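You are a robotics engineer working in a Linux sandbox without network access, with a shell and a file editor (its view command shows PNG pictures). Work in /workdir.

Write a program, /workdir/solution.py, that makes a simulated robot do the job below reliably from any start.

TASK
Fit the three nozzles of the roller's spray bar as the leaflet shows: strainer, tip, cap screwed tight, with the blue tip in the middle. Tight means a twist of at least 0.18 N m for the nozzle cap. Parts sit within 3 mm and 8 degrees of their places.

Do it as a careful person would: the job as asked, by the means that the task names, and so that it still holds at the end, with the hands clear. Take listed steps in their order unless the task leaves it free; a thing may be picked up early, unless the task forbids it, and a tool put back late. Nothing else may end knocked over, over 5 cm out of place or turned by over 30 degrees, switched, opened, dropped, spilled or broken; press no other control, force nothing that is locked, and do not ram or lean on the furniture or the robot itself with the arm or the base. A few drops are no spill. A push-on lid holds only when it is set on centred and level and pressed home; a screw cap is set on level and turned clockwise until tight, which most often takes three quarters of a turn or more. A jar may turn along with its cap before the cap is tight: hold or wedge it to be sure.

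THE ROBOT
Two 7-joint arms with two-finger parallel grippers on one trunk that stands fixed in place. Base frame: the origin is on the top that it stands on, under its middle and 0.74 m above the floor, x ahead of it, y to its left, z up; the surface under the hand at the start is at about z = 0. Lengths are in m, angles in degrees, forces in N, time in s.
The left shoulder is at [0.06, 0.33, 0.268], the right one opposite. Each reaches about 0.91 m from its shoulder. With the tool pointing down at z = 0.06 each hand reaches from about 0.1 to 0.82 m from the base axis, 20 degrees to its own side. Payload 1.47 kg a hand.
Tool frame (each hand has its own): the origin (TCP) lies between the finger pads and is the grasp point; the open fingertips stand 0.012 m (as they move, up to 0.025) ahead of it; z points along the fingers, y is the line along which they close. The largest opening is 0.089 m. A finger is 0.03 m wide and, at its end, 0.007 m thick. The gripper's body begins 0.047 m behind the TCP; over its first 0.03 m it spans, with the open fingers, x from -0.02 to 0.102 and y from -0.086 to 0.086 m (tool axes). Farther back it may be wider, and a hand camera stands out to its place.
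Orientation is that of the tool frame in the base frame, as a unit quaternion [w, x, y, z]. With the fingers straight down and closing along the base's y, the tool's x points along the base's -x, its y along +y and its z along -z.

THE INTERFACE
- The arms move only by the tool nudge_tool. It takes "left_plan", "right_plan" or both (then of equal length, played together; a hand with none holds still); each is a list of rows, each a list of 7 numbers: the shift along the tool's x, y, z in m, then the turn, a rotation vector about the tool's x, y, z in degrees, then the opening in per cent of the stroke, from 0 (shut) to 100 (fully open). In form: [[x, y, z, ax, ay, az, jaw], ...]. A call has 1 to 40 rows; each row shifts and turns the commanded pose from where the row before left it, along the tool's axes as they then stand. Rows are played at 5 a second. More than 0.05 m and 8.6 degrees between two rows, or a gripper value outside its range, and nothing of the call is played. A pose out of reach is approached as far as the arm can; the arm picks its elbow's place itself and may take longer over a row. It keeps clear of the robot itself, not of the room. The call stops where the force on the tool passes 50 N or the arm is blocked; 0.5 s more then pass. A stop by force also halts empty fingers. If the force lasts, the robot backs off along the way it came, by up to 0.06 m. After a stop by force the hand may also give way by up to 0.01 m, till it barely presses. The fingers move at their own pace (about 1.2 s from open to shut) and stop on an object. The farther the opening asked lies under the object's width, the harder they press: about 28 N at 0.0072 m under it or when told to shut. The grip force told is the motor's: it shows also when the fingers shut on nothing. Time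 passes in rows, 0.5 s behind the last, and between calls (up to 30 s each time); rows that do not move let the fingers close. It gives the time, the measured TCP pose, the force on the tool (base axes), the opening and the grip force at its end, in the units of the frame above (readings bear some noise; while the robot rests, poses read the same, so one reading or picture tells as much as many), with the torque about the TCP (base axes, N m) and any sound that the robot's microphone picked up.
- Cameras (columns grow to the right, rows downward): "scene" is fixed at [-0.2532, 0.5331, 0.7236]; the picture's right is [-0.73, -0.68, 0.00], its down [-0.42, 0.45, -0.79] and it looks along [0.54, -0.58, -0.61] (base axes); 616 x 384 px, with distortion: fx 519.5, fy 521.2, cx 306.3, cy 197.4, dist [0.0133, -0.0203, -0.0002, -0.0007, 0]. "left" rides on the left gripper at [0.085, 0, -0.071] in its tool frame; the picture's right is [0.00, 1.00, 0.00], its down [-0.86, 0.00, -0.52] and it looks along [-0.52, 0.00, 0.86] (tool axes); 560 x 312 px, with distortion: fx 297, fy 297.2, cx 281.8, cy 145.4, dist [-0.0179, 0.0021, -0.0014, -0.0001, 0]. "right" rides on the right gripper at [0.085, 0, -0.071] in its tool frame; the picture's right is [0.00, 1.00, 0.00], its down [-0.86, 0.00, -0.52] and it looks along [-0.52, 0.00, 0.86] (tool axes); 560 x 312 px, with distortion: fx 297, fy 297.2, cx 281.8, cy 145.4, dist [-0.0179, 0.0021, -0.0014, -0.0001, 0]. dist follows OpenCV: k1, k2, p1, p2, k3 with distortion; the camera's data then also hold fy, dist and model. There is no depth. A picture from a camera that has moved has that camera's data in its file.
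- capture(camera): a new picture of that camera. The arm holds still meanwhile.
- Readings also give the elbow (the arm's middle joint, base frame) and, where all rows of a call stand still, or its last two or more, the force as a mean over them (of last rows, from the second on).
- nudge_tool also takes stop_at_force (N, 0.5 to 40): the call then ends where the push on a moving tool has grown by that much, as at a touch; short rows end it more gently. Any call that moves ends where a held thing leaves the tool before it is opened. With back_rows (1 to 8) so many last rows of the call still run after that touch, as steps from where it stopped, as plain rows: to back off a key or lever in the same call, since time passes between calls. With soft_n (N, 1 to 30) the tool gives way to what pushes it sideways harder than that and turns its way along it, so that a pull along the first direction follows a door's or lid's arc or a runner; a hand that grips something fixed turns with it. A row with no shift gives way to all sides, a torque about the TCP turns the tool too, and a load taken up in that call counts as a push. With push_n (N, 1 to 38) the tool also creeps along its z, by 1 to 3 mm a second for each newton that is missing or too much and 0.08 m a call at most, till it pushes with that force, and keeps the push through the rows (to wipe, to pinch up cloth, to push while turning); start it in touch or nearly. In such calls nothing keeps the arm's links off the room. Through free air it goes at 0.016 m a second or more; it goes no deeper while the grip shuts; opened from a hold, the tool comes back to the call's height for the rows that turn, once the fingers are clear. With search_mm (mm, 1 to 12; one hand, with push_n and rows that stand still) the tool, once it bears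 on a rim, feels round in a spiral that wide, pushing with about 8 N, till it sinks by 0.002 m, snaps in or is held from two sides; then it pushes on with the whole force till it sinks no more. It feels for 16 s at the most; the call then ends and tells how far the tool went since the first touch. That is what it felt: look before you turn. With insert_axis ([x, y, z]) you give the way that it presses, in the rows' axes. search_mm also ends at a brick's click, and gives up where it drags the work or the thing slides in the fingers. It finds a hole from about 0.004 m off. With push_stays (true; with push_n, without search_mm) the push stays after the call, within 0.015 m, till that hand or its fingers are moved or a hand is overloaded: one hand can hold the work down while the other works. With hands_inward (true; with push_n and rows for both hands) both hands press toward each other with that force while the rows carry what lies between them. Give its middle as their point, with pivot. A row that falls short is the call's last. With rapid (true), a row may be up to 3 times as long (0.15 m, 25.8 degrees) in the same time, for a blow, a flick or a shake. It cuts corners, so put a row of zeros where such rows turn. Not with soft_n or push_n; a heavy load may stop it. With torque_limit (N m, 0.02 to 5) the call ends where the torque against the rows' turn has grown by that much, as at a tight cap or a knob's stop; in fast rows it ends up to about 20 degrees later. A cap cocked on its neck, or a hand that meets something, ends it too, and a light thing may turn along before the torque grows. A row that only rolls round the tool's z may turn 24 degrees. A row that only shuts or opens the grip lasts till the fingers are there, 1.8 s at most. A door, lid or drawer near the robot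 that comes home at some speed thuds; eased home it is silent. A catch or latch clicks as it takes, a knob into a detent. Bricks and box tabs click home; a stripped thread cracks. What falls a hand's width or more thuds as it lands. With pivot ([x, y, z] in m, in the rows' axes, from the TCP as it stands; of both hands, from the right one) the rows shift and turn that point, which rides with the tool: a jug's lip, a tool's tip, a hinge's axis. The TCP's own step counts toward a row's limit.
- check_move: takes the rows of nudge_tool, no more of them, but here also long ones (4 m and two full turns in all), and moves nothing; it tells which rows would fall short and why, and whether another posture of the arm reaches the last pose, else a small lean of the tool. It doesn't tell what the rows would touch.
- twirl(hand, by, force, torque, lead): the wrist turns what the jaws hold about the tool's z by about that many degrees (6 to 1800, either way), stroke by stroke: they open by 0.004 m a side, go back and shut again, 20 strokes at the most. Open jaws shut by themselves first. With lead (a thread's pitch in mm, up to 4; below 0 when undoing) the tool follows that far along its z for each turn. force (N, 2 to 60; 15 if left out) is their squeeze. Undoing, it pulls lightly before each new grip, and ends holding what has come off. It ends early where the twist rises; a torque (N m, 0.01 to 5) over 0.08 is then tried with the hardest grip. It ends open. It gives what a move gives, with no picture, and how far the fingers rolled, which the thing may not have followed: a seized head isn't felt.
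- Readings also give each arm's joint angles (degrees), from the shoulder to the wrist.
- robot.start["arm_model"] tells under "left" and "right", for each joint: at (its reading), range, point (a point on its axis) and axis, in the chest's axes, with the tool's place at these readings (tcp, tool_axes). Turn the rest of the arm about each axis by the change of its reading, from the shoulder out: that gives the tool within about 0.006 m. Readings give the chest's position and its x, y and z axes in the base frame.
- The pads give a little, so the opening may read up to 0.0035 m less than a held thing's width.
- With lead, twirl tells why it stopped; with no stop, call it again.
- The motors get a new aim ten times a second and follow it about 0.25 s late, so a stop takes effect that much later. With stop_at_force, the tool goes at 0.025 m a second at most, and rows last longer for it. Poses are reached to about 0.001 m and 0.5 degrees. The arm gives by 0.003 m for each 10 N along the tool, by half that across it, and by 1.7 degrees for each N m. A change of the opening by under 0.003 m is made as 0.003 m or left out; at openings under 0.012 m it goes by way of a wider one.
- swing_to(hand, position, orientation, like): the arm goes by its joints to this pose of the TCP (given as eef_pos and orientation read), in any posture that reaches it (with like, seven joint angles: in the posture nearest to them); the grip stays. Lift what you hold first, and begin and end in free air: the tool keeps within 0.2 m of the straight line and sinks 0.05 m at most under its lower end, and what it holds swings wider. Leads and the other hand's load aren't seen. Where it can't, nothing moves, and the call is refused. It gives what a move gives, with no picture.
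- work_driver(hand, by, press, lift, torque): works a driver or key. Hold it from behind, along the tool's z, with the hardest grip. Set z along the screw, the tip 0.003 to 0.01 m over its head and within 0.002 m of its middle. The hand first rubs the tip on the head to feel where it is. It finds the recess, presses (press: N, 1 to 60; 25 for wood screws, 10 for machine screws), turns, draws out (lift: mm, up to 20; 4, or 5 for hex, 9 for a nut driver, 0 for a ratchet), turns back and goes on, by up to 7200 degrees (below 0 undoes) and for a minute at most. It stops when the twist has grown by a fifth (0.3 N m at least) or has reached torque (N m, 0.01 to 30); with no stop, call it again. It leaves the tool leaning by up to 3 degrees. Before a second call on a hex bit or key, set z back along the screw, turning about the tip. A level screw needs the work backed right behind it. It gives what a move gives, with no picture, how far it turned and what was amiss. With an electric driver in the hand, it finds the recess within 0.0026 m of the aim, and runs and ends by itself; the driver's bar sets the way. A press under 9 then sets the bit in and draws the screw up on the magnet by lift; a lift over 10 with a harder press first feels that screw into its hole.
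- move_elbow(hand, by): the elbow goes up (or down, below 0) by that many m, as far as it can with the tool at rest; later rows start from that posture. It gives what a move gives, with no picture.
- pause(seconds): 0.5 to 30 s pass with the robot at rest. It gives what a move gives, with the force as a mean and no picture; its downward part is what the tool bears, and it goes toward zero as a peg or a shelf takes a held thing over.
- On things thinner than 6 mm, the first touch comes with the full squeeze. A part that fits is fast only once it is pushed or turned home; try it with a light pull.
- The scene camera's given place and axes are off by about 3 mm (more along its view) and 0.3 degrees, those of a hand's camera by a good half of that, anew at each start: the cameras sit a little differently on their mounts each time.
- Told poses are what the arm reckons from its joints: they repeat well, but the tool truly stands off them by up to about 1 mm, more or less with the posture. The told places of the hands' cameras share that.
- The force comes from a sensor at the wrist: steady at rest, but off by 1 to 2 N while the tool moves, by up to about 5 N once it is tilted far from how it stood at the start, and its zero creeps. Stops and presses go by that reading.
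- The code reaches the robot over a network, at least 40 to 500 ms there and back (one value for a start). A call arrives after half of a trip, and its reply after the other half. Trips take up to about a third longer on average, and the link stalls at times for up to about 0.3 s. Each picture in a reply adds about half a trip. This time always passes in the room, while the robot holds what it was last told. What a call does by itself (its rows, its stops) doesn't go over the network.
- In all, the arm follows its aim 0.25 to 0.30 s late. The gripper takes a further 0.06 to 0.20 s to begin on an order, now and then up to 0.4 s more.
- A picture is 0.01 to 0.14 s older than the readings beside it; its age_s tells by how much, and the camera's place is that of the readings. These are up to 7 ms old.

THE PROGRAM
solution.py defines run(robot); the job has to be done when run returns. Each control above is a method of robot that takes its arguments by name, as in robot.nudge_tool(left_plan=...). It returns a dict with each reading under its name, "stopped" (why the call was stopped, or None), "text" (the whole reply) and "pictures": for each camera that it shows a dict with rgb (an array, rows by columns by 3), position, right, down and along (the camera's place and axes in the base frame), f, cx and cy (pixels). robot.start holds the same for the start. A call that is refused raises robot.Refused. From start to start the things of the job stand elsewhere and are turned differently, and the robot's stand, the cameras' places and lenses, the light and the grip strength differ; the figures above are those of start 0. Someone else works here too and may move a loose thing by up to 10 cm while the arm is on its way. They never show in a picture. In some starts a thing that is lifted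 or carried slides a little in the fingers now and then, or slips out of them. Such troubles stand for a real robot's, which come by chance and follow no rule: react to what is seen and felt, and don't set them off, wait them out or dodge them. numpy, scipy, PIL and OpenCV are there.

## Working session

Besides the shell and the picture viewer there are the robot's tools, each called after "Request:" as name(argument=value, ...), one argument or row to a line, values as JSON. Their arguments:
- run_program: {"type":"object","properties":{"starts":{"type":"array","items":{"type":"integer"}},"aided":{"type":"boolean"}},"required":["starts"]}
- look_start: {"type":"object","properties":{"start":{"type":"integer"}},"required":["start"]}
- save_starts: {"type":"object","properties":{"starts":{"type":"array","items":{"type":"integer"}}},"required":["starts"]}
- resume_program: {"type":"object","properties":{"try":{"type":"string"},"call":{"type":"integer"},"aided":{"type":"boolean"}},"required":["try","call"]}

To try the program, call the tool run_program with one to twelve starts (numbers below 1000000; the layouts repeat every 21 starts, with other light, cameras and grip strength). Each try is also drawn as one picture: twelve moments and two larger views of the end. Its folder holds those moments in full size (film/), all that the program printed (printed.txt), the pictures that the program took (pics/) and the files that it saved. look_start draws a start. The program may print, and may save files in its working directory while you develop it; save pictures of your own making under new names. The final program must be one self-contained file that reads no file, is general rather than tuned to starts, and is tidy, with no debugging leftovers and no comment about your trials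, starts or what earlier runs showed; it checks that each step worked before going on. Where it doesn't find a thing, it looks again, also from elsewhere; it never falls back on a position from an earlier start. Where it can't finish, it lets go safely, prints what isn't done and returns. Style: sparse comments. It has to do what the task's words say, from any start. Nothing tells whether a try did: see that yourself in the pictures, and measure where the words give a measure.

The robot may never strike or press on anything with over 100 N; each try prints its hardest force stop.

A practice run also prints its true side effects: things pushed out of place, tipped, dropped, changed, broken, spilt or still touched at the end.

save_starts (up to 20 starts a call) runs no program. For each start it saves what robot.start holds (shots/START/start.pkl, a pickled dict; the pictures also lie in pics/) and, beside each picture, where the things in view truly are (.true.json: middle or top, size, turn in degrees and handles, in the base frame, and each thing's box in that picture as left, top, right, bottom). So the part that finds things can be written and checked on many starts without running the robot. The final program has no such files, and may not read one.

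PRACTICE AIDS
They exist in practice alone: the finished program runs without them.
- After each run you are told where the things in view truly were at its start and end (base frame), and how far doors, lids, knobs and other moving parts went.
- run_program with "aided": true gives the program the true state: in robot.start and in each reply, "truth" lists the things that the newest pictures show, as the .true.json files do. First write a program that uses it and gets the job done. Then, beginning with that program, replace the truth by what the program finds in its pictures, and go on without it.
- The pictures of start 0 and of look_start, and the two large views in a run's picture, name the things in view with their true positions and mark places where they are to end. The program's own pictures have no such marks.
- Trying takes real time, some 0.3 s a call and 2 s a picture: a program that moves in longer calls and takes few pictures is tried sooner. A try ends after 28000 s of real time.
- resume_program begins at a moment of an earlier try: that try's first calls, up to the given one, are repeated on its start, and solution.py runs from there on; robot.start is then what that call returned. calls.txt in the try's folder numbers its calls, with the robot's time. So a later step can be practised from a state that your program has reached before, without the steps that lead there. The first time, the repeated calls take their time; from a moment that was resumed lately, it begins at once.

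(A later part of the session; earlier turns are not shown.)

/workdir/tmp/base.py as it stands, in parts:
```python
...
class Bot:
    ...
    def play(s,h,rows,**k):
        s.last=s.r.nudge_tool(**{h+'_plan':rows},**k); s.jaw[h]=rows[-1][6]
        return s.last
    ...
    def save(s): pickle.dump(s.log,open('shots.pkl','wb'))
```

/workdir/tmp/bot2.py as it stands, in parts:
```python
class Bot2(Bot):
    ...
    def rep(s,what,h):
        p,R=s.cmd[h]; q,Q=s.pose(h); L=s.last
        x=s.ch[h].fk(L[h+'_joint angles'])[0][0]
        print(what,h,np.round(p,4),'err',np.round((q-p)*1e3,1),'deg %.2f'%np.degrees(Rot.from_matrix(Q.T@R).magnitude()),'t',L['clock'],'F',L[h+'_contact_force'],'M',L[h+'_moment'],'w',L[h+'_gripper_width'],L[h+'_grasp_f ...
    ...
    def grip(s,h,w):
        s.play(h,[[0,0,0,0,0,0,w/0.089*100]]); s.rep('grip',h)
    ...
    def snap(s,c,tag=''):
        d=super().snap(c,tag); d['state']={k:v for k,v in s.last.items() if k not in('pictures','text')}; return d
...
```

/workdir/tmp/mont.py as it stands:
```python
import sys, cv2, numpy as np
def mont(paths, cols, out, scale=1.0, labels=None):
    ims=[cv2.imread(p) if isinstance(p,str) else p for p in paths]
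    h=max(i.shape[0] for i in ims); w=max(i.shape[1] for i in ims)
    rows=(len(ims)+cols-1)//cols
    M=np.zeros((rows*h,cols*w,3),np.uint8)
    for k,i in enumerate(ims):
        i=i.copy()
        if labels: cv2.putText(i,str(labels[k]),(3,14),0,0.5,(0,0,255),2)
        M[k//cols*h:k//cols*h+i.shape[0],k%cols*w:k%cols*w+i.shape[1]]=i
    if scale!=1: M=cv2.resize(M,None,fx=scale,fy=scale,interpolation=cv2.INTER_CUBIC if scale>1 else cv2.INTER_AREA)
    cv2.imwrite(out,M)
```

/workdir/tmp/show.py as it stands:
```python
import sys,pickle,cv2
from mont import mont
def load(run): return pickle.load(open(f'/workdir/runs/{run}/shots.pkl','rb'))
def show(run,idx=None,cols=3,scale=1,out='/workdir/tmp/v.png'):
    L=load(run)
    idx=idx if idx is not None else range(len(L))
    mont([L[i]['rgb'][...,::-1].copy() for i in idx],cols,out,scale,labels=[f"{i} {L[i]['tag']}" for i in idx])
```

Request:
resume_program(
  try="007_start0",
  call=51,
  aided=true,
)

```text
start 0: the program ran to its end; ended at 117 s after 56 calls; force stops 0; side effects: spray cap is still touched; picture: runs/009_start0/film.png
truly, at the start (base frame, m): nozzle strainer middle [0.256, 0.1, 0.016], turned -150.0 degrees; red spray tip middle [0.071, -0.175, 0.011], turned -18.0 degrees; nozzle strainer middle [0.222, -0.09, 0.016], turned -124.0 degrees; blue spray tip middle [0.231, 0.029, 0.011], turned 2.0 degrees; nozzle strainer middle [0.099, 0.126, 0.016], turned -104.0 degrees; red spray tip middle [0.378, -0.306, 0.011], turned -60.0 degrees; nozzle cap middle [0.383, 0.049, 0.009], turned -75.0 degrees; nozzle cap middle [0.289, -0.013, 0.009], turned 100.0 degrees; nozzle cap middle [0.158, -0.085, 0.009], turned 57.0 degrees; spray bar leaflet middle [0.551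, 0.056, 0.133], turned -93.0 degrees; hose clips box middle [0.665, 0.47, 0.045], turned -84.0 degrees
truly, at the end (base frame, m): nozzle strainer middle [0.256, 0.1, 0.016], turned -150.0 degrees; red spray tip middle [0.071, -0.175, 0.011], turned -18.0 degrees; blue spray tip middle [0.33, 0.0, 0.1], turned 3.0 degrees; nozzle strainer middle [0.099, 0.126, 0.016], turned -104.0 degrees; red spray tip middle [0.378, -0.306, 0.011], turned -60.0 degrees; nozzle cap middle [0.383, 0.049, 0.009], turned -75.0 degrees; nozzle cap middle [0.289, -0.013, 0.009], turned 100.0 degrees; nozzle cap middle [0.33, 0.0, 0.095], turned 152.0 degrees; spray bar leaflet middle [0.551, 0.056, 0.133], turned -93.0 degrees; penetrating oil can middle [0.665, -0.52, 0.099], turned -90.0 degrees
5, 0.01, 0.02] [42.7, 1.8, 8.1, 135.3, -0.1, 43.1, -14.1] None 
12 [0.3296, -0.0007, 0.1134] [-2.7, 1.0, 4.8] [0.06, 0.05, 0.0] [42.2, 1.7, 8.5, 135.6, -0.1, 42.7, -29.1] None 
   truth [('blue spray tip', [0.33, 0.0, 0.1], 3.0, 0), ('nozzle cap', [0.33, 0.0, 0.096], -75.0, 0)]
13 [0.3294, -0.0008, 0.1133] [-2.4, 1.3, 4.8] [0.07, 0.07, 0.01] [41.8, 1.8, 9.1, 135.4, -0.4, 42.9, -43.8] None 
14 [0.3294, -0.0007, 0.1133] [-3.0, 0.9, 4.6] [0.07, 0.08, 0.0] [41.3, 1.8, 9.5, 135.4, -0.3, 43.0, -58.8] None 
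15 [0.3292, -0.0007, 0.1132] [-2.9, 0.9, 4.6] [0.03, 0.09, 0.01] [40.8, 1.8, 10.1, 135.5, -0.6, 42.8, -73.9] None 
16 [0.3292, -0.0006, 0.1132] [-2.1, 1.4, 5.0] [0.06, 0.08, -0.03] [40.3, 1.7, 10.5, 135.6, -0.5, 42.8, -89.0] None 
   truth [('blue spray tip', [0.33, 0.0, 0.1], 3.0, 0), ('nozzle cap', [0.33, 0.0, 0.095], -134.0, 0)]
17 [0.3292, -0.0005, 0.1131] [-2.6, 1.0, 4.8] [0.1, 0.03, 0.0] [39.9, 1.8, 11.0, 135.4, -0.5, 43.0, -103.9] None 
18 [0.3293, -0.0004, 0.113] [-3.0, 0.3, 4.6] [0.01, 0.05, 0.02] [39.3, 1.7, 11.5, 135.7, -0.2, 42.7, -119.2] None 
19 [0.3293, -0.0003, 0.113] [-3.0, 1.0, 5.4] [-0.02, 0.09, 0.02] [38.8, 1.7, 11.9, 135.7, -0.1, 42.7, -134.3] None 
20 [0.3293, -0.0003, 0.1129] [-2.4, 0.5, 4.6] [0.11, 0.02, 0.0] [38.4, 1.7, 12.4, 135.7, -0.5, 42.7, -149.0] None 
   truth [('blue spray tip', [0.33, 0.0, 0.1], 3.0, 0), ('nozzle cap', [0.33, 0.0, 0.095], 166.0, 0)]
21 [0.3292, -0.0002, 0.1131] [-1.4, 2.3, 5.0] [0.04, 0.06, 0.02] [38.0, 1.8, 12.9, 135.6, -0.6, 42.8, -163.8] None 
   truth [('blue spray tip', [0.33, 0.0, 0.1], 3.0, 0), ('nozzle cap', [0.33, 0.0, 0.095], 152.0, 0)]
clock: 116.6
left_eef_pos: [0.3292, -0.0002, 0.1131]
left_orientation: [0.0, 0.301, 0.953, 0.001]
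left_contact_force: [-1.4, 2.3, 5.0]
left_mean force: [-1.66, 2.25, 5.06]
left_moment: [0.04, 0.06, 0.02]
left_gripper_width: 0.0328
left_grasp_force: 22.0
left_joint angles: [38.0, 1.8, 12.9, 135.6, -0.6, 42.8, -163.8]
left_elbow: [0.1, 0.284, 0.5588]
right_eef_pos: [0.3982, -0.1896, 0.2037]
right_orientation: [-0.196, 0.77, -0.539, -0.279]
right_contact_force: [-0.8, -0.5, -0.2]
right_mean force: [-0.81, -0.41, -0.12]
right_moment: [0.08, -0.07, -0.11]
right_gripper_width: 0.0889
right_grasp_force: 0.1
right_joint angles: [-0.6, -9.7, 1.3, 136.4, 39.5, 73.2, 52.1]
right_elbow: [0.0618, -0.3291, 0.5661]
left joints allow a turn about the tool's z of: [10.0, -340.0]
chest position: [-0.0, -0.0, 0.268]
chest axes: [[1.0, 0.0, 0.0001], [0.0, 1.0, 0.0], [-0.0001, 0.0, 1.0]]
```

```bash
cd /workdir; cat runs/009_start0/printed.txt | cut -c1-260 | grep -v '^right_'; cd tmp; python3 -c "
from show import *
show('009_start0',None,4,0.8)"
```

```text
like [-42.5 -30.1   0.  133.   -0.   77.1 -72.5] [0.]
swing right [ 0.3  -0.55  0.3 ] err [-0.5  0.  -0.2] deg 0.19 t 50.7 F [0.1, -0.3, 0.0] M [0.06, 0.03, 0.0] w 0.0299 0.0 [-44.3, -30.1, 1.3, 133.1, 0.8, 77.1, -73.2]  
like [ 76.7  -6.4   0.  128.8  -0.   57.6 133.7] [0.]
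swing left [ 0.158 -0.085  0.2  ] err [-0.3 -0.1 -0.3] deg 0.26 t 53.3 F [0.2, -0.5, 0.4] M [0.07, 0.03, 0.0] w 0.0889 0.0 [71.0, -6.3, 5.7, 128.7, 0.5, 57.6, 133.5]  
grip left [ 0.158 -0.085  0.2  ] err [-0.3 -0.1 -0.4] deg 0.23 t 55.0 F [0.2, -0.4, 0.0] M [0.06, 0.02, 0.0] w 0.0548 0.0 [71.0, -6.3, 5.7, 128.7, 0.5, 57.6, 133.4]  
go left [ 0.158 -0.085  0.075] err [-0.3 -0.4 -0.2] deg 0.23 t 56.6 F [0.0, -0.2, 0.0] M [0.02, -0.01, 0.0] w 0.0548 0.1 [69.8, 6.8, 7.0, 137.2, -1.7, 36.1, 135.1]  
{'name': 'nozzle cap', 'centre': [0.124, -0.163, 0.009], 'size': [0.046, 0.033, 0.018], 'yaw': 63.0, 'tilt': 0, 'foot_top_z': [0.0, 0.019]}
go left [ 0.124 -0.163  0.075] err [ 0.8  1.4 -0.2] deg 0.13 t 58.3 F [0.1, -0.2, 0.3] M [0.04, 0.01, -0.01] w 0.0548 0.0 [78.7, 17.6, 4.0, 121.9, -1.9, 40.6, 146.8]  
go left [ 0.124  -0.163   0.0279] err [ 0.4  1.1 -0.5] deg 0.13 t 60.7 F [0.1, -0.1, 0.5] M [0.01, 0.01, 0.0] w 0.0548 0.0 [78.9, 23.6, 3.6, 122.6, -2.7, 33.9, 147.4]  
grip left [ 0.124  -0.163   0.0279] err [ 0.4  1.1 -0.3] deg 0.07 t 62.4 F [0.3, -0.1, 0.7] M [0.03, 0.03, 0.0] w 0.0328 22.0 [78.9, 23.6, 3.6, 122.6, -2.7, 33.9, 147.4]  
go left [ 0.124 -0.163  0.18 ] err [  0.5   1.7 -66.4] deg 0.13 t 64.2 F [0.2, -0.3, 0.2] M [0.05, 0.02, -0.01] w 0.0328 22.4 [78.2, 13.3, 4.5, 120.4, -1.5, 46.4, 146.5]  
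like [ 50.8  -5.    0.  130.8  -0.   54.2 165.8] [0.]
swing left [0.3295 0.     0.1799] err [-0.1  0.9  0.1] deg 0.25 t 65.8 F [-0.3, -0.5, 0.0] M [0.07, -0.05, 0.0] w 0.0328 22.9 [49.0, -5.1, 1.7, 130.9, 0.0, 54.2, 165.7]  
grip right [ 0.3  -0.55  0.3 ] err [ 0.   0.3 -0.1] deg 0.12 t 67.5 F [0.2, -0.1, 0.1] M [0.03, 0.06, 0.0] w 0.0889 0.0 [-44.2, -30.1, 1.4, 133.0, 0.7, 77.1, -73.2]  
like [  0.8  -9.5   0.  136.3  39.4  73.2  52.2] [0.]
swing right [ 0.3984 -0.1894  0.204 ] err [-0.2 -0.4 -0.2] deg 0.18 t 70.8 F [-0.6, -0.2, 0.0] M [0.03, -0.07, -0.08] w 0.0889 0.1 [-0.6, -9.7, 1.3, 136.4, 39.5, 73.3, 52.2]  
go left [0.3295 0.     0.1419] err [ 0.   0.1 -0.3] deg 0.11 t 72.4 F [0.0, -0.4, 0.3] M [0.05, 0.0, 0.0] w 0.0328 22.5 [48.7, -1.5, 2.1, 134.0, 0.2, 47.5, 165.6]  
go left [0.3295 0.     0.1181] err [ 0.3 -0.2  0. ] deg 0.11 t 78.5 F [-0.2, -0.2, 0.6] M [0.05, -0.01, 0.0] w 0.0328 22.1 [48.5, 1.1, 2.2, 135.4, 0.0, 43.5, 165.7] stopped in row 26 (left hand): the force on the tool changed by as much as was asked; the comma
   truth [('blue spray tip', [0.331, -0.001, 0.1], 1.0, 0), ('nozzle cap', [0.331, -0.001, 0.1], 115.0, 1)]
0 [0.3293, 0.0, 0.1148] [-2.6, 2.9, 6.7] [0.05, 0.09, 0.0] [48.0, 1.6, 2.7, 135.4, 0.2, 43.2, 150.6] None 
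   truth [('blue spray tip', [0.33, 0.0, 0.1], 3.0, 0), ('nozzle cap', [0.33, 0.0, 0.096], 104.0, 0)]
1 [0.3293, 0.0, 0.1147] [-1.4, 2.8, 4.7] [0.06, -0.02, -0.01] [47.6, 1.5, 3.2, 135.5, -0.2, 43.1, 136.0] None 
2 [0.3293, -0.0001, 0.1147] [-1.3, 2.3, 4.7] [0.09, -0.04, 0.0] [47.2, 1.4, 3.7, 135.7, -0.5, 42.8, 121.4] None 
3 [0.3293, -0.0001, 0.1146] [-1.6, 1.9, 4.5] [0.06, 0.02, 0.0] [46.6, 1.4, 4.2, 135.8, -0.3, 42.7, 106.0] None 
4 [0.3294, -0.0001, 0.1145] [-1.2, 1.5, 4.7] [0.11, 0.08, 0.02] [46.2, 1.4, 4.6, 135.7, -0.2, 42.7, 91.0] None 
   truth [('blue spray tip', [0.33, 0.0, 0.1], 3.0, 0), ('nozzle cap', [0.33, 0.0, 0.096], 44.0, 0)]
5 [0.3294, -0.0002, 0.1144] [-1.5, 2.4, 4.2] [0.08, -0.01, 0.0] [45.7, 1.5, 5.1, 135.6, -0.2, 42.8, 76.0] None 
6 [0.3295, -0.0003, 0.1143] [-1.0, 2.2, 4.7] [0.11, 0.09, 0.01] [45.2, 1.6, 5.6, 135.5, -0.3, 42.9, 61.0] None 
7 [0.3296, -0.0005, 0.1143] [-1.8, 2.1, 4.7] [0.08, 0.05, 0.03] [44.7, 1.7, 6.1, 135.5, -0.3, 43.0, 46.0] None 
8 [0.3296, -0.0006, 0.1142] [-1.7, 2.2, 4.7] [0.1, 0.02, 0.02] [44.3, 1.7, 6.6, 135.4, -0.4, 43.0, 31.3] None 
   truth [('blue spray tip', [0.33, 0.0, 0.1], 3.0, 0), ('nozzle cap', [0.33, 0.0, 0.096], -15.0, 0)]
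9 [0.3295, -0.0007, 0.1141] [-1.2, 2.6, 4.9] [0.09, 0.01, 0.02] [43.8, 1.7, 7.1, 135.4, -0.7, 43.1, 16.4] None 
10 [0.3295, -0.0007, 0.1139] [-1.8, 2.5, 4.9] [0.06, 0.01, 0.02] [43.3, 1.8, 7.6, 135.4, -0.5, 43.1, 1.3] None 
11 [0.3296, -0.0008, 0.1138] [-3.1, 0.9, 4.6] [0.05, 0.01, 0.02] [42.7, 1.8, 8.1, 135.3, -0.1, 43.1, -14.1] None 
12 [0.3296, -0.0007, 0.1134] [-2.7, 1.0, 4.8] [0.06, 0.05, 0.0] [42.2, 1.7, 8.5, 135.6, -0.1, 42.7, -29.1] None 
   truth [('blue spray tip', [0.33, 0.0, 0.1], 3.0, 0), ('nozzle cap', [0.33, 0.0, 0.096], -75.0, 0)]
13 [0.3294, -0.0008, 0.1133] [-2.4, 1.3, 4.8] [0.07, 0.07, 0.01] [41.8, 1.8, 9.1, 135.4, -0.4, 42.9, -43.8] None 
14 [0.3294, -0.0007, 0.1133] [-3.0, 0.9, 4.6] [0.07, 0.08, 0.0] [41.3, 1.8, 9.5, 135.4, -0.3, 43.0, -58.8] None 
15 [0.3292, -0.0007, 0.1132] [-2.9, 0.9, 4.6] [0.03, 0.09, 0.01] [40.8, 1.8, 10.1, 135.5, -0.6, 42.8, -73.9] None 
16 [0.3292, -0.0006, 0.1132] [-2.1, 1.4, 5.0] [0.06, 0.08, -0.03] [40.3, 1.7, 10.5, 135.6, -0.5, 42.8, -89.0] None 
   truth [('blue spray tip', [0.33, 0.0, 0.1], 3.0, 0), ('nozzle cap', [0.33, 0.0, 0.095], -134.0, 0)]
17 [0.3292, -0.0005, 0.1131] [-2.6, 1.0, 4.8] [0.1, 0.03, 0.0] [39.9, 1.8, 11.0, 135.4, -0.5, 43.0, -103.9] None 
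18 [0.3293, -0.0004, 0.113] [-3.0, 0.3, 4.6] [0.01, 0.05, 0.02] [39.3, 1.7, 11.5, 135.7, -0.2, 42.7, -119.2] None 
19 [0.3293, -0.0003, 0.113] [-3.0, 1.0, 5.4] [-0.02, 0.09, 0.02] [38.8, 1.7, 11.9, 135.7, -0.1, 42.7, -134.3] None 
20 [0.3293, -0.0003, 0.1129] [-2.4, 0.5, 4.6] [0.11, 0.02, 0.0] [38.4, 1.7, 12.4, 135.7, -0.5, 42.7, -149.0] None 
   truth [('blue spray tip', [0.33, 0.0, 0.1], 3.0, 0), ('nozzle cap', [0.33, 0.0, 0.095], 166.0, 0)]
21 [0.3292, -0.0002, 0.1131] [-1.4, 2.3, 5.0] [0.04, 0.06, 0.02] [38.0, 1.8, 12.9, 135.6, -0.6, 42.8, -163.8] None 
   truth [('blue spray tip', [0.33, 0.0, 0.1], 3.0, 0), ('nozzle cap', [0.33, 0.0, 0.095], 152.0, 0)]
clock: 116.6
left_eef_pos: [0.3292, -0.0002, 0.1131]
left_orientation: [0.0, 0.301, 0.953, 0.001]
left_contact_force: [-1.4, 2.3, 5.0]
left_mean force: [-1.66, 2.25, 5.06]
left_moment: [0.04, 0.06, 0.02]
left_gripper_width: 0.0328
left_grasp_force: 22.0
left_joint angles: [38.0, 1.8, 12.9, 135.6, -0.6, 42.8, -163.8]
left_elbow: [0.1, 0.284, 0.5588]
left joints allow a turn about the tool's z of: [10.0, -340.0]
chest position: [-0.0, -0.0, 0.268]
chest axes: [[1.0, 0.0, 0.0001], [0.0, 1.0, 0.0], [-0.0001, 0.0, 1.0]]
```

View /workdir/tmp/v.png

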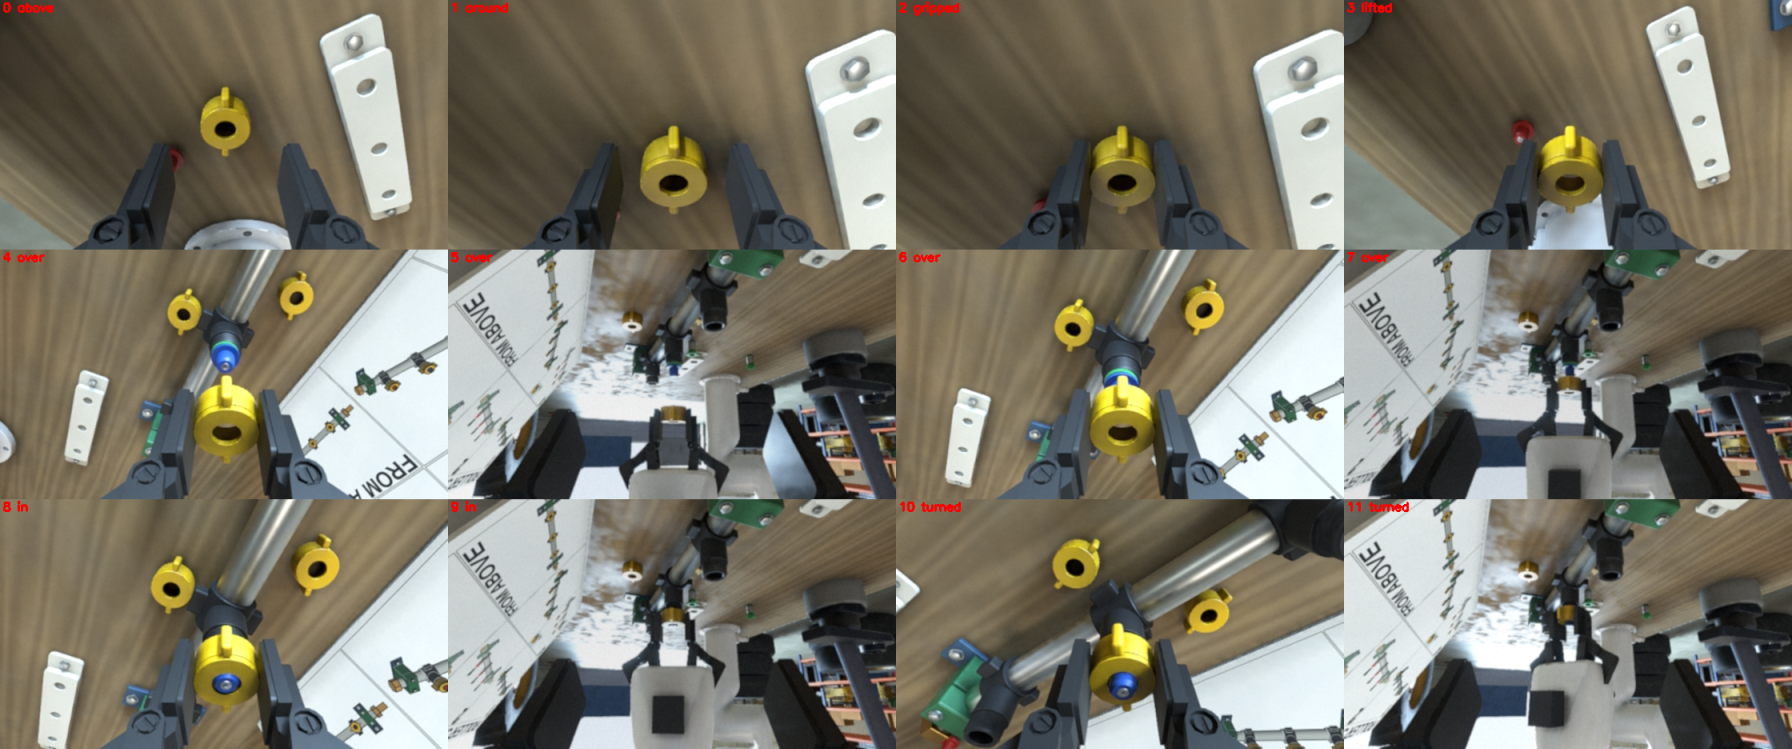

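```bash
cd /workdir; tail -5 runs/009_start0/calls.txt; cat > tmp/e6.py <<'E'
def run(robot):
    b=Bot2(robot); h='left'
    N=np.array([0.3295,0.000,0.092])
    def tr(name=''):
        r=robot.capture(camera=h)
        print('   truth',[(t['name'],t['centre'],t['yaw'],t['tilt']) for t in r['truth'] if np.linalg.norm(np.array(t['centre'])-N)<0.04])
    b.grip(h,0.06); tr()
    b.play(h,[[0,0,0,0,0,-20,b.jaw[h]]]*9); b.rep('back',h)
    b.grip(h,0.0); tr()
    for i in range(90):
        r=b.play(h,[[0,0,0.00002,0,0,3,0]]+[[0,0,0,0,0,0,0]]*2)
        print(i,r[h+'_eef_pos'],r[h+'_contact_force'],r[h+'_moment'],r[h+'_gripper_width'],r[h+'_joint angles'][6],r['stopped'],r['text'].split('\n')[-1][:100] if 'chest axes' not in r['text'].split('\n')[-1] else '')
        if abs(r[h+'_moment'][2])>0.1: tr()
        if r['stopped'] or abs(r[h+'_joint angles'][6])>165 or abs(r[h+'_moment'][2])>0.6: break
    tr(); print(r['text'])
    b.grip(h,0.06); tr()
    b.play(h,[[0,0,-0.02,0,0,0,b.jaw[h]]]*4); b.snap(h)
    b.save()
E
cat tmp/base.py tmp/kin.py tmp/bot2.py tmp/e6.py > solution.py
```

```text
103 114.9 s capture
104 116.6 s nudge_tool
105 116.7 s capture
106 116.9 s capture
107 117.1 s capture
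```

Request:
resume_program(
  try="009_start0",
  call=104,
  aided=true,
)

```text
start 0: the program ran to its end; ended at 205 s after 71 calls; force stops 0; side effects: none; picture: runs/010_start0/film.png
truly, at the start (base frame, m): nozzle strainer middle [0.256, 0.1, 0.016], turned -150.0 degrees; red spray tip middle [0.071, -0.175, 0.011], turned -18.0 degrees; nozzle strainer middle [0.222, -0.09, 0.016], turned -124.0 degrees; blue spray tip middle [0.231, 0.029, 0.011], turned 2.0 degrees; nozzle strainer middle [0.099, 0.126, 0.016], turned -104.0 degrees; red spray tip middle [0.378, -0.306, 0.011], turned -60.0 degrees; nozzle cap middle [0.383, 0.049, 0.009], turned -75.0 degrees; nozzle cap middle [0.289, -0.013, 0.009], turned 100.0 degrees; nozzle cap middle [0.158, -0.085, 0.009], turned 57.0 degrees; spray bar leaflet middle [0.551, 0.056, 0.133], turned -93.0 degrees; hose clips box middle [0.665, 0.47, 0.045], turned -84.0 degrees
truly, at the end (base frame, m): nozzle strainer middle [0.256, 0.1, 0.016], turned -150.0 degrees; red spray tip middle [0.071, -0.175, 0.011], turned -18.0 degrees; blue spray tip middle [0.33, 0.0, 0.1], turned 3.0 degrees; nozzle strainer middle [0.099, 0.126, 0.016], turned -104.0 degrees; red spray tip middle [0.378, -0.306, 0.011], turned -60.0 degrees; nozzle cap middle [0.383, 0.049, 0.009], turned -75.0 degrees; nozzle cap middle [0.289, -0.013, 0.009], turned 100.0 degrees; nozzle cap middle [0.33, 0.0, 0.094], turned -31.0 degrees; spray bar leaflet middle [0.551, 0.056, 0.133], turned -93.0 degrees; penetrating oil can middle [0.665, -0.52, 0.099], turned -90.0 degrees
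127.7 None 
48 [0.3294, -0.0004, 0.1105] [0.5, -1.2, -3.3] [0.03, -0.05, 0.02] 0.0328 -130.3 None 
49 [0.3293, -0.0004, 0.1105] [1.0, -1.2, -3.2] [0.02, 0.0, 0.0] 0.0328 -133.5 None 
50 [0.3293, -0.0004, 0.1105] [0.8, -1.3, -3.2] [0.03, -0.02, 0.02] 0.0328 -136.5 None 
51 [0.3293, -0.0004, 0.1105] [1.0, -1.1, -3.1] [0.02, 0.0, 0.02] 0.0328 -139.4 None 
52 [0.3293, -0.0004, 0.1105] [0.7, -1.1, -3.4] [0.02, -0.04, 0.0] 0.0328 -142.4 None 
53 [0.3293, -0.0004, 0.1105] [1.2, -1.1, -3.5] [0.02, 0.03, 0.02] 0.0328 -145.5 None 
54 [0.3293, -0.0004, 0.1105] [1.0, -1.0, -3.0] [0.0, 0.0, 0.01] 0.0328 -148.5 None 
55 [0.3293, -0.0004, 0.1105] [1.2, -1.4, -2.9] [0.07, 0.03, 0.01] 0.0328 -151.7 None 
56 [0.3292, -0.0003, 0.1104] [0.9, -1.0, -2.9] [0.01, -0.01, 0.02] 0.0328 -154.3 None 
57 [0.3292, -0.0003, 0.1104] [1.0, -0.9, -3.0] [0.0, 0.01, 0.01] 0.0328 -157.3 None 
58 [0.3292, -0.0003, 0.1104] [1.2, -1.1, -2.9] [0.01, 0.03, 0.02] 0.0328 -160.7 None 
59 [0.3292, -0.0003, 0.1104] [0.5, -1.0, -3.1] [-0.01, -0.06, 0.02] 0.0328 -163.5 None 
60 [0.3292, -0.0003, 0.1104] [0.9, -1.2, -3.1] [0.01, 0.0, 0.02] 0.0328 -166.7 None 
   truth [('nozzle strainer', [0.33, 0.0, 0.08], -124.0, 0), ('blue spray tip', [0.33, 0.0, 0.1], 3.0, 0), ('nozzle cap', [0.33, 0.0, 0.094], -31.0, 0)]
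clock: 201.1
left_eef_pos: [0.3292, -0.0003, 0.1104]
left_orientation: [0.0, 0.326, 0.945, -0.001]
left_contact_force: [0.9, -1.2, -3.1]
left_mean force: [0.8, -1.18, -3.05]
left_moment: [0.01, 0.0, 0.02]
left_gripper_width: 0.0328
left_grasp_force: 27.8
left_joint angles: [34.4, 2.1, 16.4, 135.8, -0.8, 42.2, -166.7]
left_elbow: [0.102, 0.2831, 0.559]
right_eef_pos: [0.3982, -0.1896, 0.2037]
right_orientation: [-0.196, 0.77, -0.539, -0.279]
right_contact_force: [-0.9, -0.4, 0.0]
right_mean force: [-0.88, -0.47, 0.01]
right_moment: [0.05, -0.09, -0.11]
right_gripper_width: 0.0889
right_grasp_force: 0.0
right_joint angles: [-0.6, -9.7, 1.3, 136.4, 39.5, 73.2, 52.1]
right_elbow: [0.0622, -0.3288, 0.5658]
left joints allow a turn about the tool's z of: [0.0, -340.0]
chest position: [-0.0, -0.0, 0.268]
chest axes: [[1.0, 0.0, -0.0001], [0.0, 1.0, 0.0], [0.0001, 0.0, 1.0]]
grip left [ 3.290e-01 -2.000e-04  1.131e-01] err [ 0.3  0.  -2. ] deg 2.90 t 203.5 F [-0.1, -0.4, 0.2] M [0.06, -0.02, -0.01] w 0.0596 0.1 [34.4, 2.1, 16.4, 135.7, -0.8, 42.4, -166.7]  
   truth [('nozzle strainer', [0.33, 0.0, 0.08], -124.0, 0), ('blue spray tip', [0.33, 0.0, 0.1], 3.0, 0), ('nozzle cap', [0.33, 0.0, 0.094], -31.0, 0)]
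```

```bash
cd /workdir; cat runs/010_start0/printed.txt | cut -c1-200 | grep -v '^right_\|^left_' | head -90
```

```text
grip left [ 3.290e-01 -2.000e-04  1.131e-01] err [0. 0. 0.] deg 0.00 t 118.5 F [0.1, 0.2, 0.0] M [-0.03, 0.02, -0.01] w 0.0601 0.1 [38.0, 1.8, 12.9, 135.6, -0.7, 42.8, -163.7]  
   truth [('nozzle strainer', [0.33, 0.0, 0.08], -124.0, 0), ('blue spray tip', [0.33, 0.0, 0.1], 3.0, 0), ('nozzle cap', [0.33, 0.0, 0.095], 152.0, 0)]
back left [ 3.290e-01 -2.000e-04  1.131e-01] err [ 0.2  0.  -2.1] deg 179.64 t 121.2 F [0.2, -0.2, 0.0] M [0.03, 0.03, -0.02] w 0.0601 0.0 [39.4, 2.0, 11.4, 135.7, -0.3, 42.5, 16.1]  
grip left [ 3.290e-01 -2.000e-04  1.131e-01] err [ 0.2 -0.1 -2.1] deg 179.86 t 123.6 F [0.8, -0.5, 0.0] M [0.0, 0.03, -0.02] w 0.0328 27.9 [39.3, 2.0, 11.4, 135.7, -0.2, 42.4, 16.0]  
   truth [('nozzle strainer', [0.33, 0.0, 0.08], -124.0, 0), ('blue spray tip', [0.33, 0.0, 0.1], 3.0, 0), ('nozzle cap', [0.33, 0.0, 0.095], 152.0, 0)]
0 [0.3292, -0.0003, 0.111] [0.4, -0.5, 0.2] [0.01, 0.01, 0.02] 0.0328 13.0 None 
1 [0.3292, -0.0003, 0.111] [0.3, 0.1, 0.1] [-0.12, 0.14, 0.02] 0.0328 10.3 None 
2 [0.3292, -0.0003, 0.111] [0.7, -0.1, 0.2] [-0.03, 0.07, 0.01] 0.0328 7.3 None 
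3 [0.3292, -0.0003, 0.111] [0.4, -0.3, 0.3] [0.0, 0.02, 0.02] 0.0328 4.3 None 
4 [0.3292, -0.0003, 0.111] [0.2, -0.6, 0.0] [0.03, -0.02, 0.01] 0.0328 1.1 None 
5 [0.3292, -0.0003, 0.1109] [0.5, -0.6, 0.5] [0.05, 0.03, 0.01] 0.0328 -1.9 None 
6 [0.3292, -0.0003, 0.1109] [0.4, -0.5, 0.2] [0.02, 0.0, 0.02] 0.0328 -4.6 None 
7 [0.3292, -0.0003, 0.1109] [0.4, -0.2, 0.4] [-0.02, 0.01, 0.01] 0.0328 -8.0 None 
8 [0.3292, -0.0003, 0.1109] [0.4, -0.2, -0.1] [0.0, 0.01, 0.0] 0.0328 -10.7 None 
9 [0.3292, -0.0003, 0.1109] [0.4, -0.3, 0.4] [0.01, 0.0, 0.01] 0.0328 -14.0 None 
10 [0.3292, -0.0003, 0.1109] [0.9, -0.3, 0.4] [0.01, 0.08, 0.0] 0.0328 -16.7 None 
11 [0.3292, -0.0003, 0.1109] [0.5, -0.1, 0.1] [-0.02, 0.02, 0.01] 0.0328 -19.9 None 
12 [0.3292, -0.0003, 0.1109] [0.4, -0.4, 0.4] [0.01, 0.0, 0.01] 0.0328 -22.6 None 
13 [0.3292, -0.0003, 0.1109] [0.9, -0.9, 0.5] [0.0, 0.02, 0.0] 0.0328 -25.8 None 
14 [0.3292, -0.0003, 0.1109] [1.2, -1.4, -3.0] [-0.01, -0.01, 0.02] 0.0328 -28.5 None 
15 [0.3292, -0.0003, 0.1109] [1.0, -1.3, -3.0] [0.02, 0.0, 0.02] 0.0328 -31.7 None 
16 [0.3292, -0.0003, 0.1109] [1.0, -1.2, -3.1] [0.02, 0.01, 0.0] 0.0328 -34.7 None 
17 [0.3292, -0.0002, 0.1109] [0.8, -1.2, -3.5] [0.02, -0.01, 0.02] 0.0328 -37.4 None 
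18 [0.3293, -0.0002, 0.1109] [0.6, -1.4, -3.1] [0.04, -0.02, 0.03] 0.0328 -40.7 None 
19 [0.3293, -0.0002, 0.1109] [1.0, -1.2, -3.0] [0.02, 0.02, 0.01] 0.0328 -43.7 None 
20 [0.3293, -0.0002, 0.1109] [0.8, -1.0, -3.1] [-0.01, 0.01, 0.02] 0.0328 -46.6 None 
21 [0.3293, -0.0002, 0.1108] [0.5, -1.2, -3.2] [0.01, -0.04, 0.02] 0.0328 -49.5 None 
22 [0.3293, -0.0002, 0.1108] [0.8, -1.0, -3.2] [0.0, 0.01, 0.02] 0.0328 -52.7 None 
23 [0.3293, -0.0002, 0.1108] [0.4, -1.0, -2.9] [-0.02, -0.06, 0.02] 0.0328 -55.6 None 
24 [0.3293, -0.0002, 0.1108] [1.0, -1.0, -3.3] [0.0, 0.02, 0.01] 0.0328 -58.6 None 
25 [0.3293, -0.0002, 0.1108] [0.9, -0.9, -3.0] [-0.01, 0.01, 0.01] 0.0328 -61.9 None 
26 [0.3293, -0.0002, 0.1108] [1.1, -1.4, -3.3] [0.05, 0.04, 0.01] 0.0328 -64.5 None 
27 [0.3293, -0.0003, 0.1108] [0.8, -1.1, -3.1] [0.01, -0.02, 0.02] 0.0328 -67.7 None 
28 [0.3293, -0.0003, 0.1108] [0.8, -0.9, -3.2] [-0.02, -0.02, 0.01] 0.0328 -70.4 None 
29 [0.3293, -0.0003, 0.1108] [0.8, -1.4, -3.4] [0.06, -0.01, 0.02] 0.0328 -73.7 None 
30 [0.3293, -0.0003, 0.1107] [1.0, -0.8, -3.0] [-0.01, 0.01, 0.02] 0.0328 -76.6 None 
31 [0.3293, -0.0003, 0.1107] [0.7, -0.9, -2.9] [0.0, -0.04, 0.0] 0.0328 -79.6 None 
32 [0.3293, -0.0003, 0.1107] [1.0, -1.2, -3.1] [0.03, 0.0, 0.01] 0.0328 -82.4 None 
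33 [0.3293, -0.0003, 0.1107] [1.3, -1.3, -3.2] [0.03, 0.04, 0.01] 0.0328 -85.4 None 
34 [0.3293, -0.0003, 0.1107] [0.9, -1.1, -3.1] [0.02, -0.01, 0.01] 0.0328 -88.6 None 
35 [0.3293, -0.0003, 0.1107] [0.9, -1.2, -3.1] [0.03, -0.01, 0.02] 0.0328 -91.5 None 
36 [0.3293, -0.0003, 0.1107] [0.9, -1.0, -3.0] [-0.01, 0.0, 0.01] 0.0328 -94.5 None 
37 [0.3293, -0.0003, 0.1107] [0.7, -1.4, -3.4] [0.05, -0.03, 0.0] 0.0328 -97.5 None 
38 [0.3293, -0.0003, 0.1107] [1.0, -1.1, -3.3] [0.01, 0.02, 0.02] 0.0328 -100.5 None 
39 [0.3293, -0.0003, 0.1106] [0.8, -1.2, -3.2] [0.02, 0.0, 0.01] 0.0328 -103.5 None 
40 [0.3293, -0.0003, 0.1106] [0.9, -1.4, -3.0] [0.04, 0.01, 0.0] 0.0328 -106.8 None 
41 [0.3293, -0.0003, 0.1106] [0.9, -1.4, -3.2] [0.03, 0.02, 0.02] 0.0328 -109.5 None 
42 [0.3293, -0.0003, 0.1106] [0.7, -0.8, -3.1] [-0.04, -0.02, 0.01] 0.0328 -112.7 None 
43 [0.3293, -0.0003, 0.1106] [0.5, -1.1, -2.9] [0.0, -0.05, 0.0] 0.0328 -115.4 None 
44 [0.3294, -0.0003, 0.1106] [0.4, -1.1, -3.0] [0.0, -0.05, 0.02] 0.0328 -118.6 None 
45 [0.3294, -0.0003, 0.1106] [0.8, -1.3, -3.2] [0.03, 0.0, 0.02] 0.0328 -121.6 None 
46 [0.3294, -0.0003, 0.1106] [1.1, -1.2, -3.3] [0.03, 0.03, 0.0] 0.0328 -124.6 None 
47 [0.3294, -0.0003, 0.1105] [0.5, -0.9, -3.0] [-0.02, -0.05, 0.02] 0.0328 -127.7 None 
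48 [0.3294, -0.0004, 0.1105] [0.5, -1.2, -3.3] [0.03, -0.05, 0.02] 0.0328 -130.3 None 
49 [0.3293, -0.0004, 0.1105] [1.0, -1.2, -3.2] [0.02, 0.0, 0.0] 0.0328 -133.5 None 
50 [0.3293, -0.0004, 0.1105] [0.8, -1.3, -3.2] [0.03, -0.02, 0.02] 0.0328 -136.5 None 
51 [0.3293, -0.0004, 0.1105] [1.0, -1.1, -3.1] [0.02, 0.0, 0.02] 0.0328 -139.4 None 
52 [0.3293, -0.0004, 0.1105] [0.7, -1.1, -3.4] [0.02, -0.04, 0.0] 0.0328 -142.4 None 
53 [0.3293, -0.0004, 0.1105] [1.2, -1.1, -3.5] [0.02, 0.03, 0.02] 0.0328 -145.5 None 
54 [0.3293, -0.0004, 0.1105] [1.0, -1.0, -3.0] [0.0, 0.0, 0.01] 0.0328 -148.5 None 
55 [0.3293, -0.0004, 0.1105] [1.2, -1.4, -2.9] [0.07, 0.03, 0.01] 0.0328 -151.7 None 
56 [0.3292, -0.0003, 0.1104] [0.9, -1.0, -2.9] [0.01, -0.01, 0.02] 0.0328 -154.3 None 
57 [0.3292, -0.0003, 0.1104] [1.0, -0.9, -3.0] [0.0, 0.01, 0.01] 0.0328 -157.3 None 
58 [0.3292, -0.0003, 0.1104] [1.2, -1.1, -2.9] [0.01, 0.03, 0.02] 0.0328 -160.7 None 
59 [0.3292, -0.0003, 0.1104] [0.5, -1.0, -3.1] [-0.01, -0.06, 0.02] 0.0328 -163.5 None 
60 [0.3292, -0.0003, 0.1104] [0.9, -1.2, -3.1] [0.01, 0.0, 0.02] 0.0328 -166.7 None 
   truth [('nozzle strainer', [0.33, 0.0, 0.08], -124.0, 0), ('blue spray tip', [0.33, 0.0, 0.1], 3.0, 0), ('nozzle cap', [0.33, 0.0, 0.094], -31.0, 0)]
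clock: 201.1
left joints allow a turn about the tool's z of: [0.0, -340.0]
chest position: [-0.0, -0.0, 0.268]
chest axes: [[1.0, 0.0, -0.0001], [0.0, 1.0, 0.0], [0.0001, 0.0, 1.0]]
grip left [ 3.290e-01 -2.000e-04  1.131e-01] err [ 0.3  0.  -2. ] deg 2.90 t 203.5 F [-0.1, -0.4, 0.2] M [0.06, -0.02, -0.01] w 0.0596 0.1 [34.4, 2.1, 16.4, 135.7, -0.8, 42.4, -166.7]  
   truth [('nozzle strainer', [0.33, 0.0, 0.08], -124.0, 0), ('blue spray tip', [0.33, 0.0, 0.1], 3.0, 0), ('nozzle cap', [0.33, 0.0, 0.094], -31.0, 0)]
```

```bash
cd /workdir; tail -7 runs/010_start0/calls.txt; cat > tmp/e6.py <<'E'
def run(robot):
    b=Bot2(robot); h='left'
    N=np.array([0.3295,0.000,0.092])
    def tr(name=''):
        r=robot.capture(camera=h)
        print('   truth',[(t['name'][-4:],t['centre'],t['yaw'],t['tilt']) for t in r['truth'] if np.linalg.norm(np.array(t['centre'])-N)<0.04 and 'cap' in t['name']])
    b.grip(h,0.06); tr()
    b.play(h,[[0,0,0,0,0,-20,b.jaw[h]]]*9);b.play(h,[[0,0,0,0,0,-20,b.jaw[h]]]*9); b.rep('back',h)
    b.play(h,[[0,0,0,0,0,20,b.jaw[h]]]*9)
    b.grip(h,0.0); tr()
    for k in range(2):
      for i in range(90):
        n=1 if abs(b.last[h+'_moment'][2])>0.035 else 3
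        r=b.play(h,[[0,0,0.0000167,0,0,3,0]]*n+[[0,0,0,0,0,0,0]]*2)
        print(i,r[h+'_eef_pos'],r[h+'_contact_force'],r[h+'_moment'],r[h+'_gripper_width'],r[h+'_joint angles'][6],r['stopped'],r['text'].split('\n')[-1][:100] if 'chest axes' not in r['text'].split('\n')[-1] else '')
        if abs(r[h+'_moment'][2])>0.1 and i%3==0: tr()
        if r['stopped'] or abs(r[h+'_joint angles'][6])>165 or abs(r[h+'_moment'][2])>0.9: break
      tr()
      b.grip(h,0.06); tr()
      if r['stopped'] or abs(r[h+'_moment'][2])>0.3: break
      b.play(h,[[0,0,0,0,0,-20,b.jaw[h]]]*9); b.grip(h,0)
    b.play(h,[[0,0,-0.02,0,0,0,b.jaw[h]]]*4); b.snap(h)
    b.save()
E
sed -i '/b.play(h,\[\[0,0,0,0,0,20,b.jaw/d; s/;b.play(h,\[\[0,0,0,0,0,-20,b.jaw\[h\]\]\]\*9); b.rep/; b.rep/' tmp/e6.py
cat tmp/base.py tmp/kin.py tmp/bot2.py tmp/e6.py > solution.py; sed -n 7,11p tmp/e6.py
```

```text
169 199.8 s nudge_tool
170 201.1 s nudge_tool
171 201.2 s capture
172 203.5 s nudge_tool
173 203.6 s capture
174 205.1 s nudge_tool
175 205.2 s capture
    b.grip(h,0.06); tr()
    b.play(h,[[0,0,0,0,0,-20,b.jaw[h]]]*9); b.rep('back',h)
    b.grip(h,0.0); tr()
    for k in range(2):
      for i in range(90):
```

Request:
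resume_program(
  try="010_start0",
  call=170,
  aided=true,
)

```text
start 0: the program ran to its end; ended at 291 s after 57 calls; force stops 0; side effects: none; picture: runs/011_start0/film.png
truly, at the start (base frame, m): nozzle strainer middle [0.256, 0.1, 0.016], turned -150.0 degrees; red spray tip middle [0.071, -0.175, 0.011], turned -18.0 degrees; nozzle strainer middle [0.222, -0.09, 0.016], turned -124.0 degrees; blue spray tip middle [0.231, 0.029, 0.011], turned 2.0 degrees; nozzle strainer middle [0.099, 0.126, 0.016], turned -104.0 degrees; red spray tip middle [0.378, -0.306, 0.011], turned -60.0 degrees; nozzle cap middle [0.383, 0.049, 0.009], turned -75.0 degrees; nozzle cap middle [0.289, -0.013, 0.009], turned 100.0 degrees; nozzle cap middle [0.158, -0.085, 0.009], turned 57.0 degrees; spray bar leaflet middle [0.551, 0.056, 0.133], turned -93.0 degrees; hose clips box middle [0.665, 0.47, 0.045], turned -84.0 degrees
truly, at the end (base frame, m): nozzle strainer middle [0.256, 0.1, 0.016], turned -150.0 degrees; red spray tip middle [0.071, -0.175, 0.011], turned -18.0 degrees; blue spray tip middle [0.33, 0.0, 0.1], turned 3.0 degrees; nozzle strainer middle [0.099, 0.126, 0.016], turned -104.0 degrees; red spray tip middle [0.378, -0.306, 0.011], turned -60.0 degrees; nozzle cap middle [0.383, 0.049, 0.009], turned -75.0 degrees; nozzle cap middle [0.289, -0.013, 0.009], turned 100.0 degrees; nozzle cap middle [0.33, 0.0, 0.093], turned -30.0 degrees; spray bar leaflet middle [0.551, 0.056, 0.133], turned -93.0 degrees; penetrating oil can middle [0.665, -0.52, 0.099], turned -90.0 degrees
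 -0.9, 0.5] M [0.14, 0.02, -0.01] w 0.0596 0.1 [31.5, 2.0, 19.4, 135.8, -1.0, 42.4, -166.3]  
   truth [(' cap', [0.33, 0.0, 0.093], 150.0, 0)]
grip left [ 3.292e-01 -3.000e-04  1.105e-01] err [ 0.3 -0.2  1.4] deg 179.96 t 249.1 F [-1.7, -2.5, 0.6] M [0.07, 0.01, -0.02] w 0.0328 28.3 [33.8, 2.0, 17.1, 135.6, -1.0, 42.5, 13.6]  
0 [0.3295, -0.0006, 0.1118] [-0.4, -0.6, 0.4] [0.05, -0.03, -0.02] 0.0328 4.7 None 
1 [0.3294, -0.0006, 0.1118] [-1.7, -2.4, 0.5] [0.09, 0.01, 0.01] 0.0328 -4.6 None 
2 [0.3294, -0.0006, 0.1118] [-1.8, -2.2, 0.5] [0.06, 0.0, 0.02] 0.0328 -13.3 None 
3 [0.3293, -0.0006, 0.1117] [-1.3, -2.1, 0.4] [0.04, 0.06, 0.03] 0.0328 -22.3 None 
4 [0.3292, -0.0006, 0.1117] [-2.1, -2.5, 0.6] [0.09, -0.11, -0.01] 0.0328 -31.3 None 
5 [0.3291, -0.0006, 0.1116] [-2.6, -2.3, 1.0] [0.05, -0.04, 0.01] 0.0328 -40.2 None 
6 [0.3291, -0.0005, 0.1116] [-2.5, -2.2, 0.6] [-0.01, -0.06, 0.01] 0.0328 -49.6 None 
7 [0.3291, -0.0004, 0.1116] [-2.2, -2.8, 0.4] [0.02, -0.01, -0.01] 0.0328 -58.3 None 
8 [0.3291, -0.0004, 0.1115] [-2.0, -2.5, 0.5] [-0.01, -0.07, 0.0] 0.0328 -67.6 None 
9 [0.3291, -0.0003, 0.1115] [-2.4, -1.8, 1.1] [-0.01, -0.09, 0.02] 0.0328 -76.8 None 
10 [0.3292, -0.0003, 0.1115] [-0.7, -3.4, 0.4] [0.13, 0.12, 0.02] 0.0328 -85.9 None 
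11 [0.3292, -0.0003, 0.1114] [-1.8, -2.6, 0.9] [0.18, 0.13, 0.0] 0.0328 -94.8 None 
12 [0.3292, -0.0003, 0.1113] [-0.5, -1.0, 0.4] [0.09, -0.01, -0.02] 0.0328 -103.5 None 
13 [0.3291, -0.0003, 0.1113] [-0.1, -1.0, 0.5] [0.12, 0.06, 0.0] 0.0328 -112.5 None 
14 [0.3291, -0.0003, 0.1112] [-0.1, -1.0, 0.6] [0.12, 0.06, 0.0] 0.0328 -121.3 None 
15 [0.3291, -0.0003, 0.1112] [-1.9, -2.1, 0.6] [0.06, -0.01, 0.0] 0.0328 -130.2 None 
16 [0.3291, -0.0003, 0.1112] [-0.2, -0.9, 0.5] [0.09, 0.01, -0.01] 0.0328 -139.2 None 
17 [0.329, -0.0003, 0.1111] [-1.4, -2.9, 0.4] [0.15, 0.06, 0.01] 0.0328 -148.1 None 
18 [0.3291, -0.0002, 0.111] [-0.1, -0.6, 0.4] [0.06, 0.01, -0.01] 0.0328 -157.2 None 
19 [0.3291, -0.0002, 0.111] [0.8, -1.2, 0.6] [0.09, 0.04, -0.01] 0.0328 -166.1 None 
   truth [(' cap', [0.33, 0.0, 0.093], -29.0, 0)]
grip left [ 3.292e-01 -3.000e-04  1.105e-01] err [-0.2  0.1  1.2] deg 0.28 t 285.4 F [0.5, -0.6, 0.4] M [0.1, 0.08, -0.01] w 0.0596 0.1 [29.1, 2.0, 21.8, 135.7, -1.1, 42.5, -166.1]  
   truth [(' cap', [0.33, 0.0, 0.093], -29.0, 0)]
grip left [ 3.292e-01 -3.000e-04  1.105e-01] err [0.1 0.  0.9] deg 179.75 t 289.7 F [-1.3, -2.0, 1.0] M [0.08, 0.01, -0.02] w 0.0328 27.4 [31.8, 2.1, 19.0, 135.5, -0.7, 42.6, 13.4]
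```

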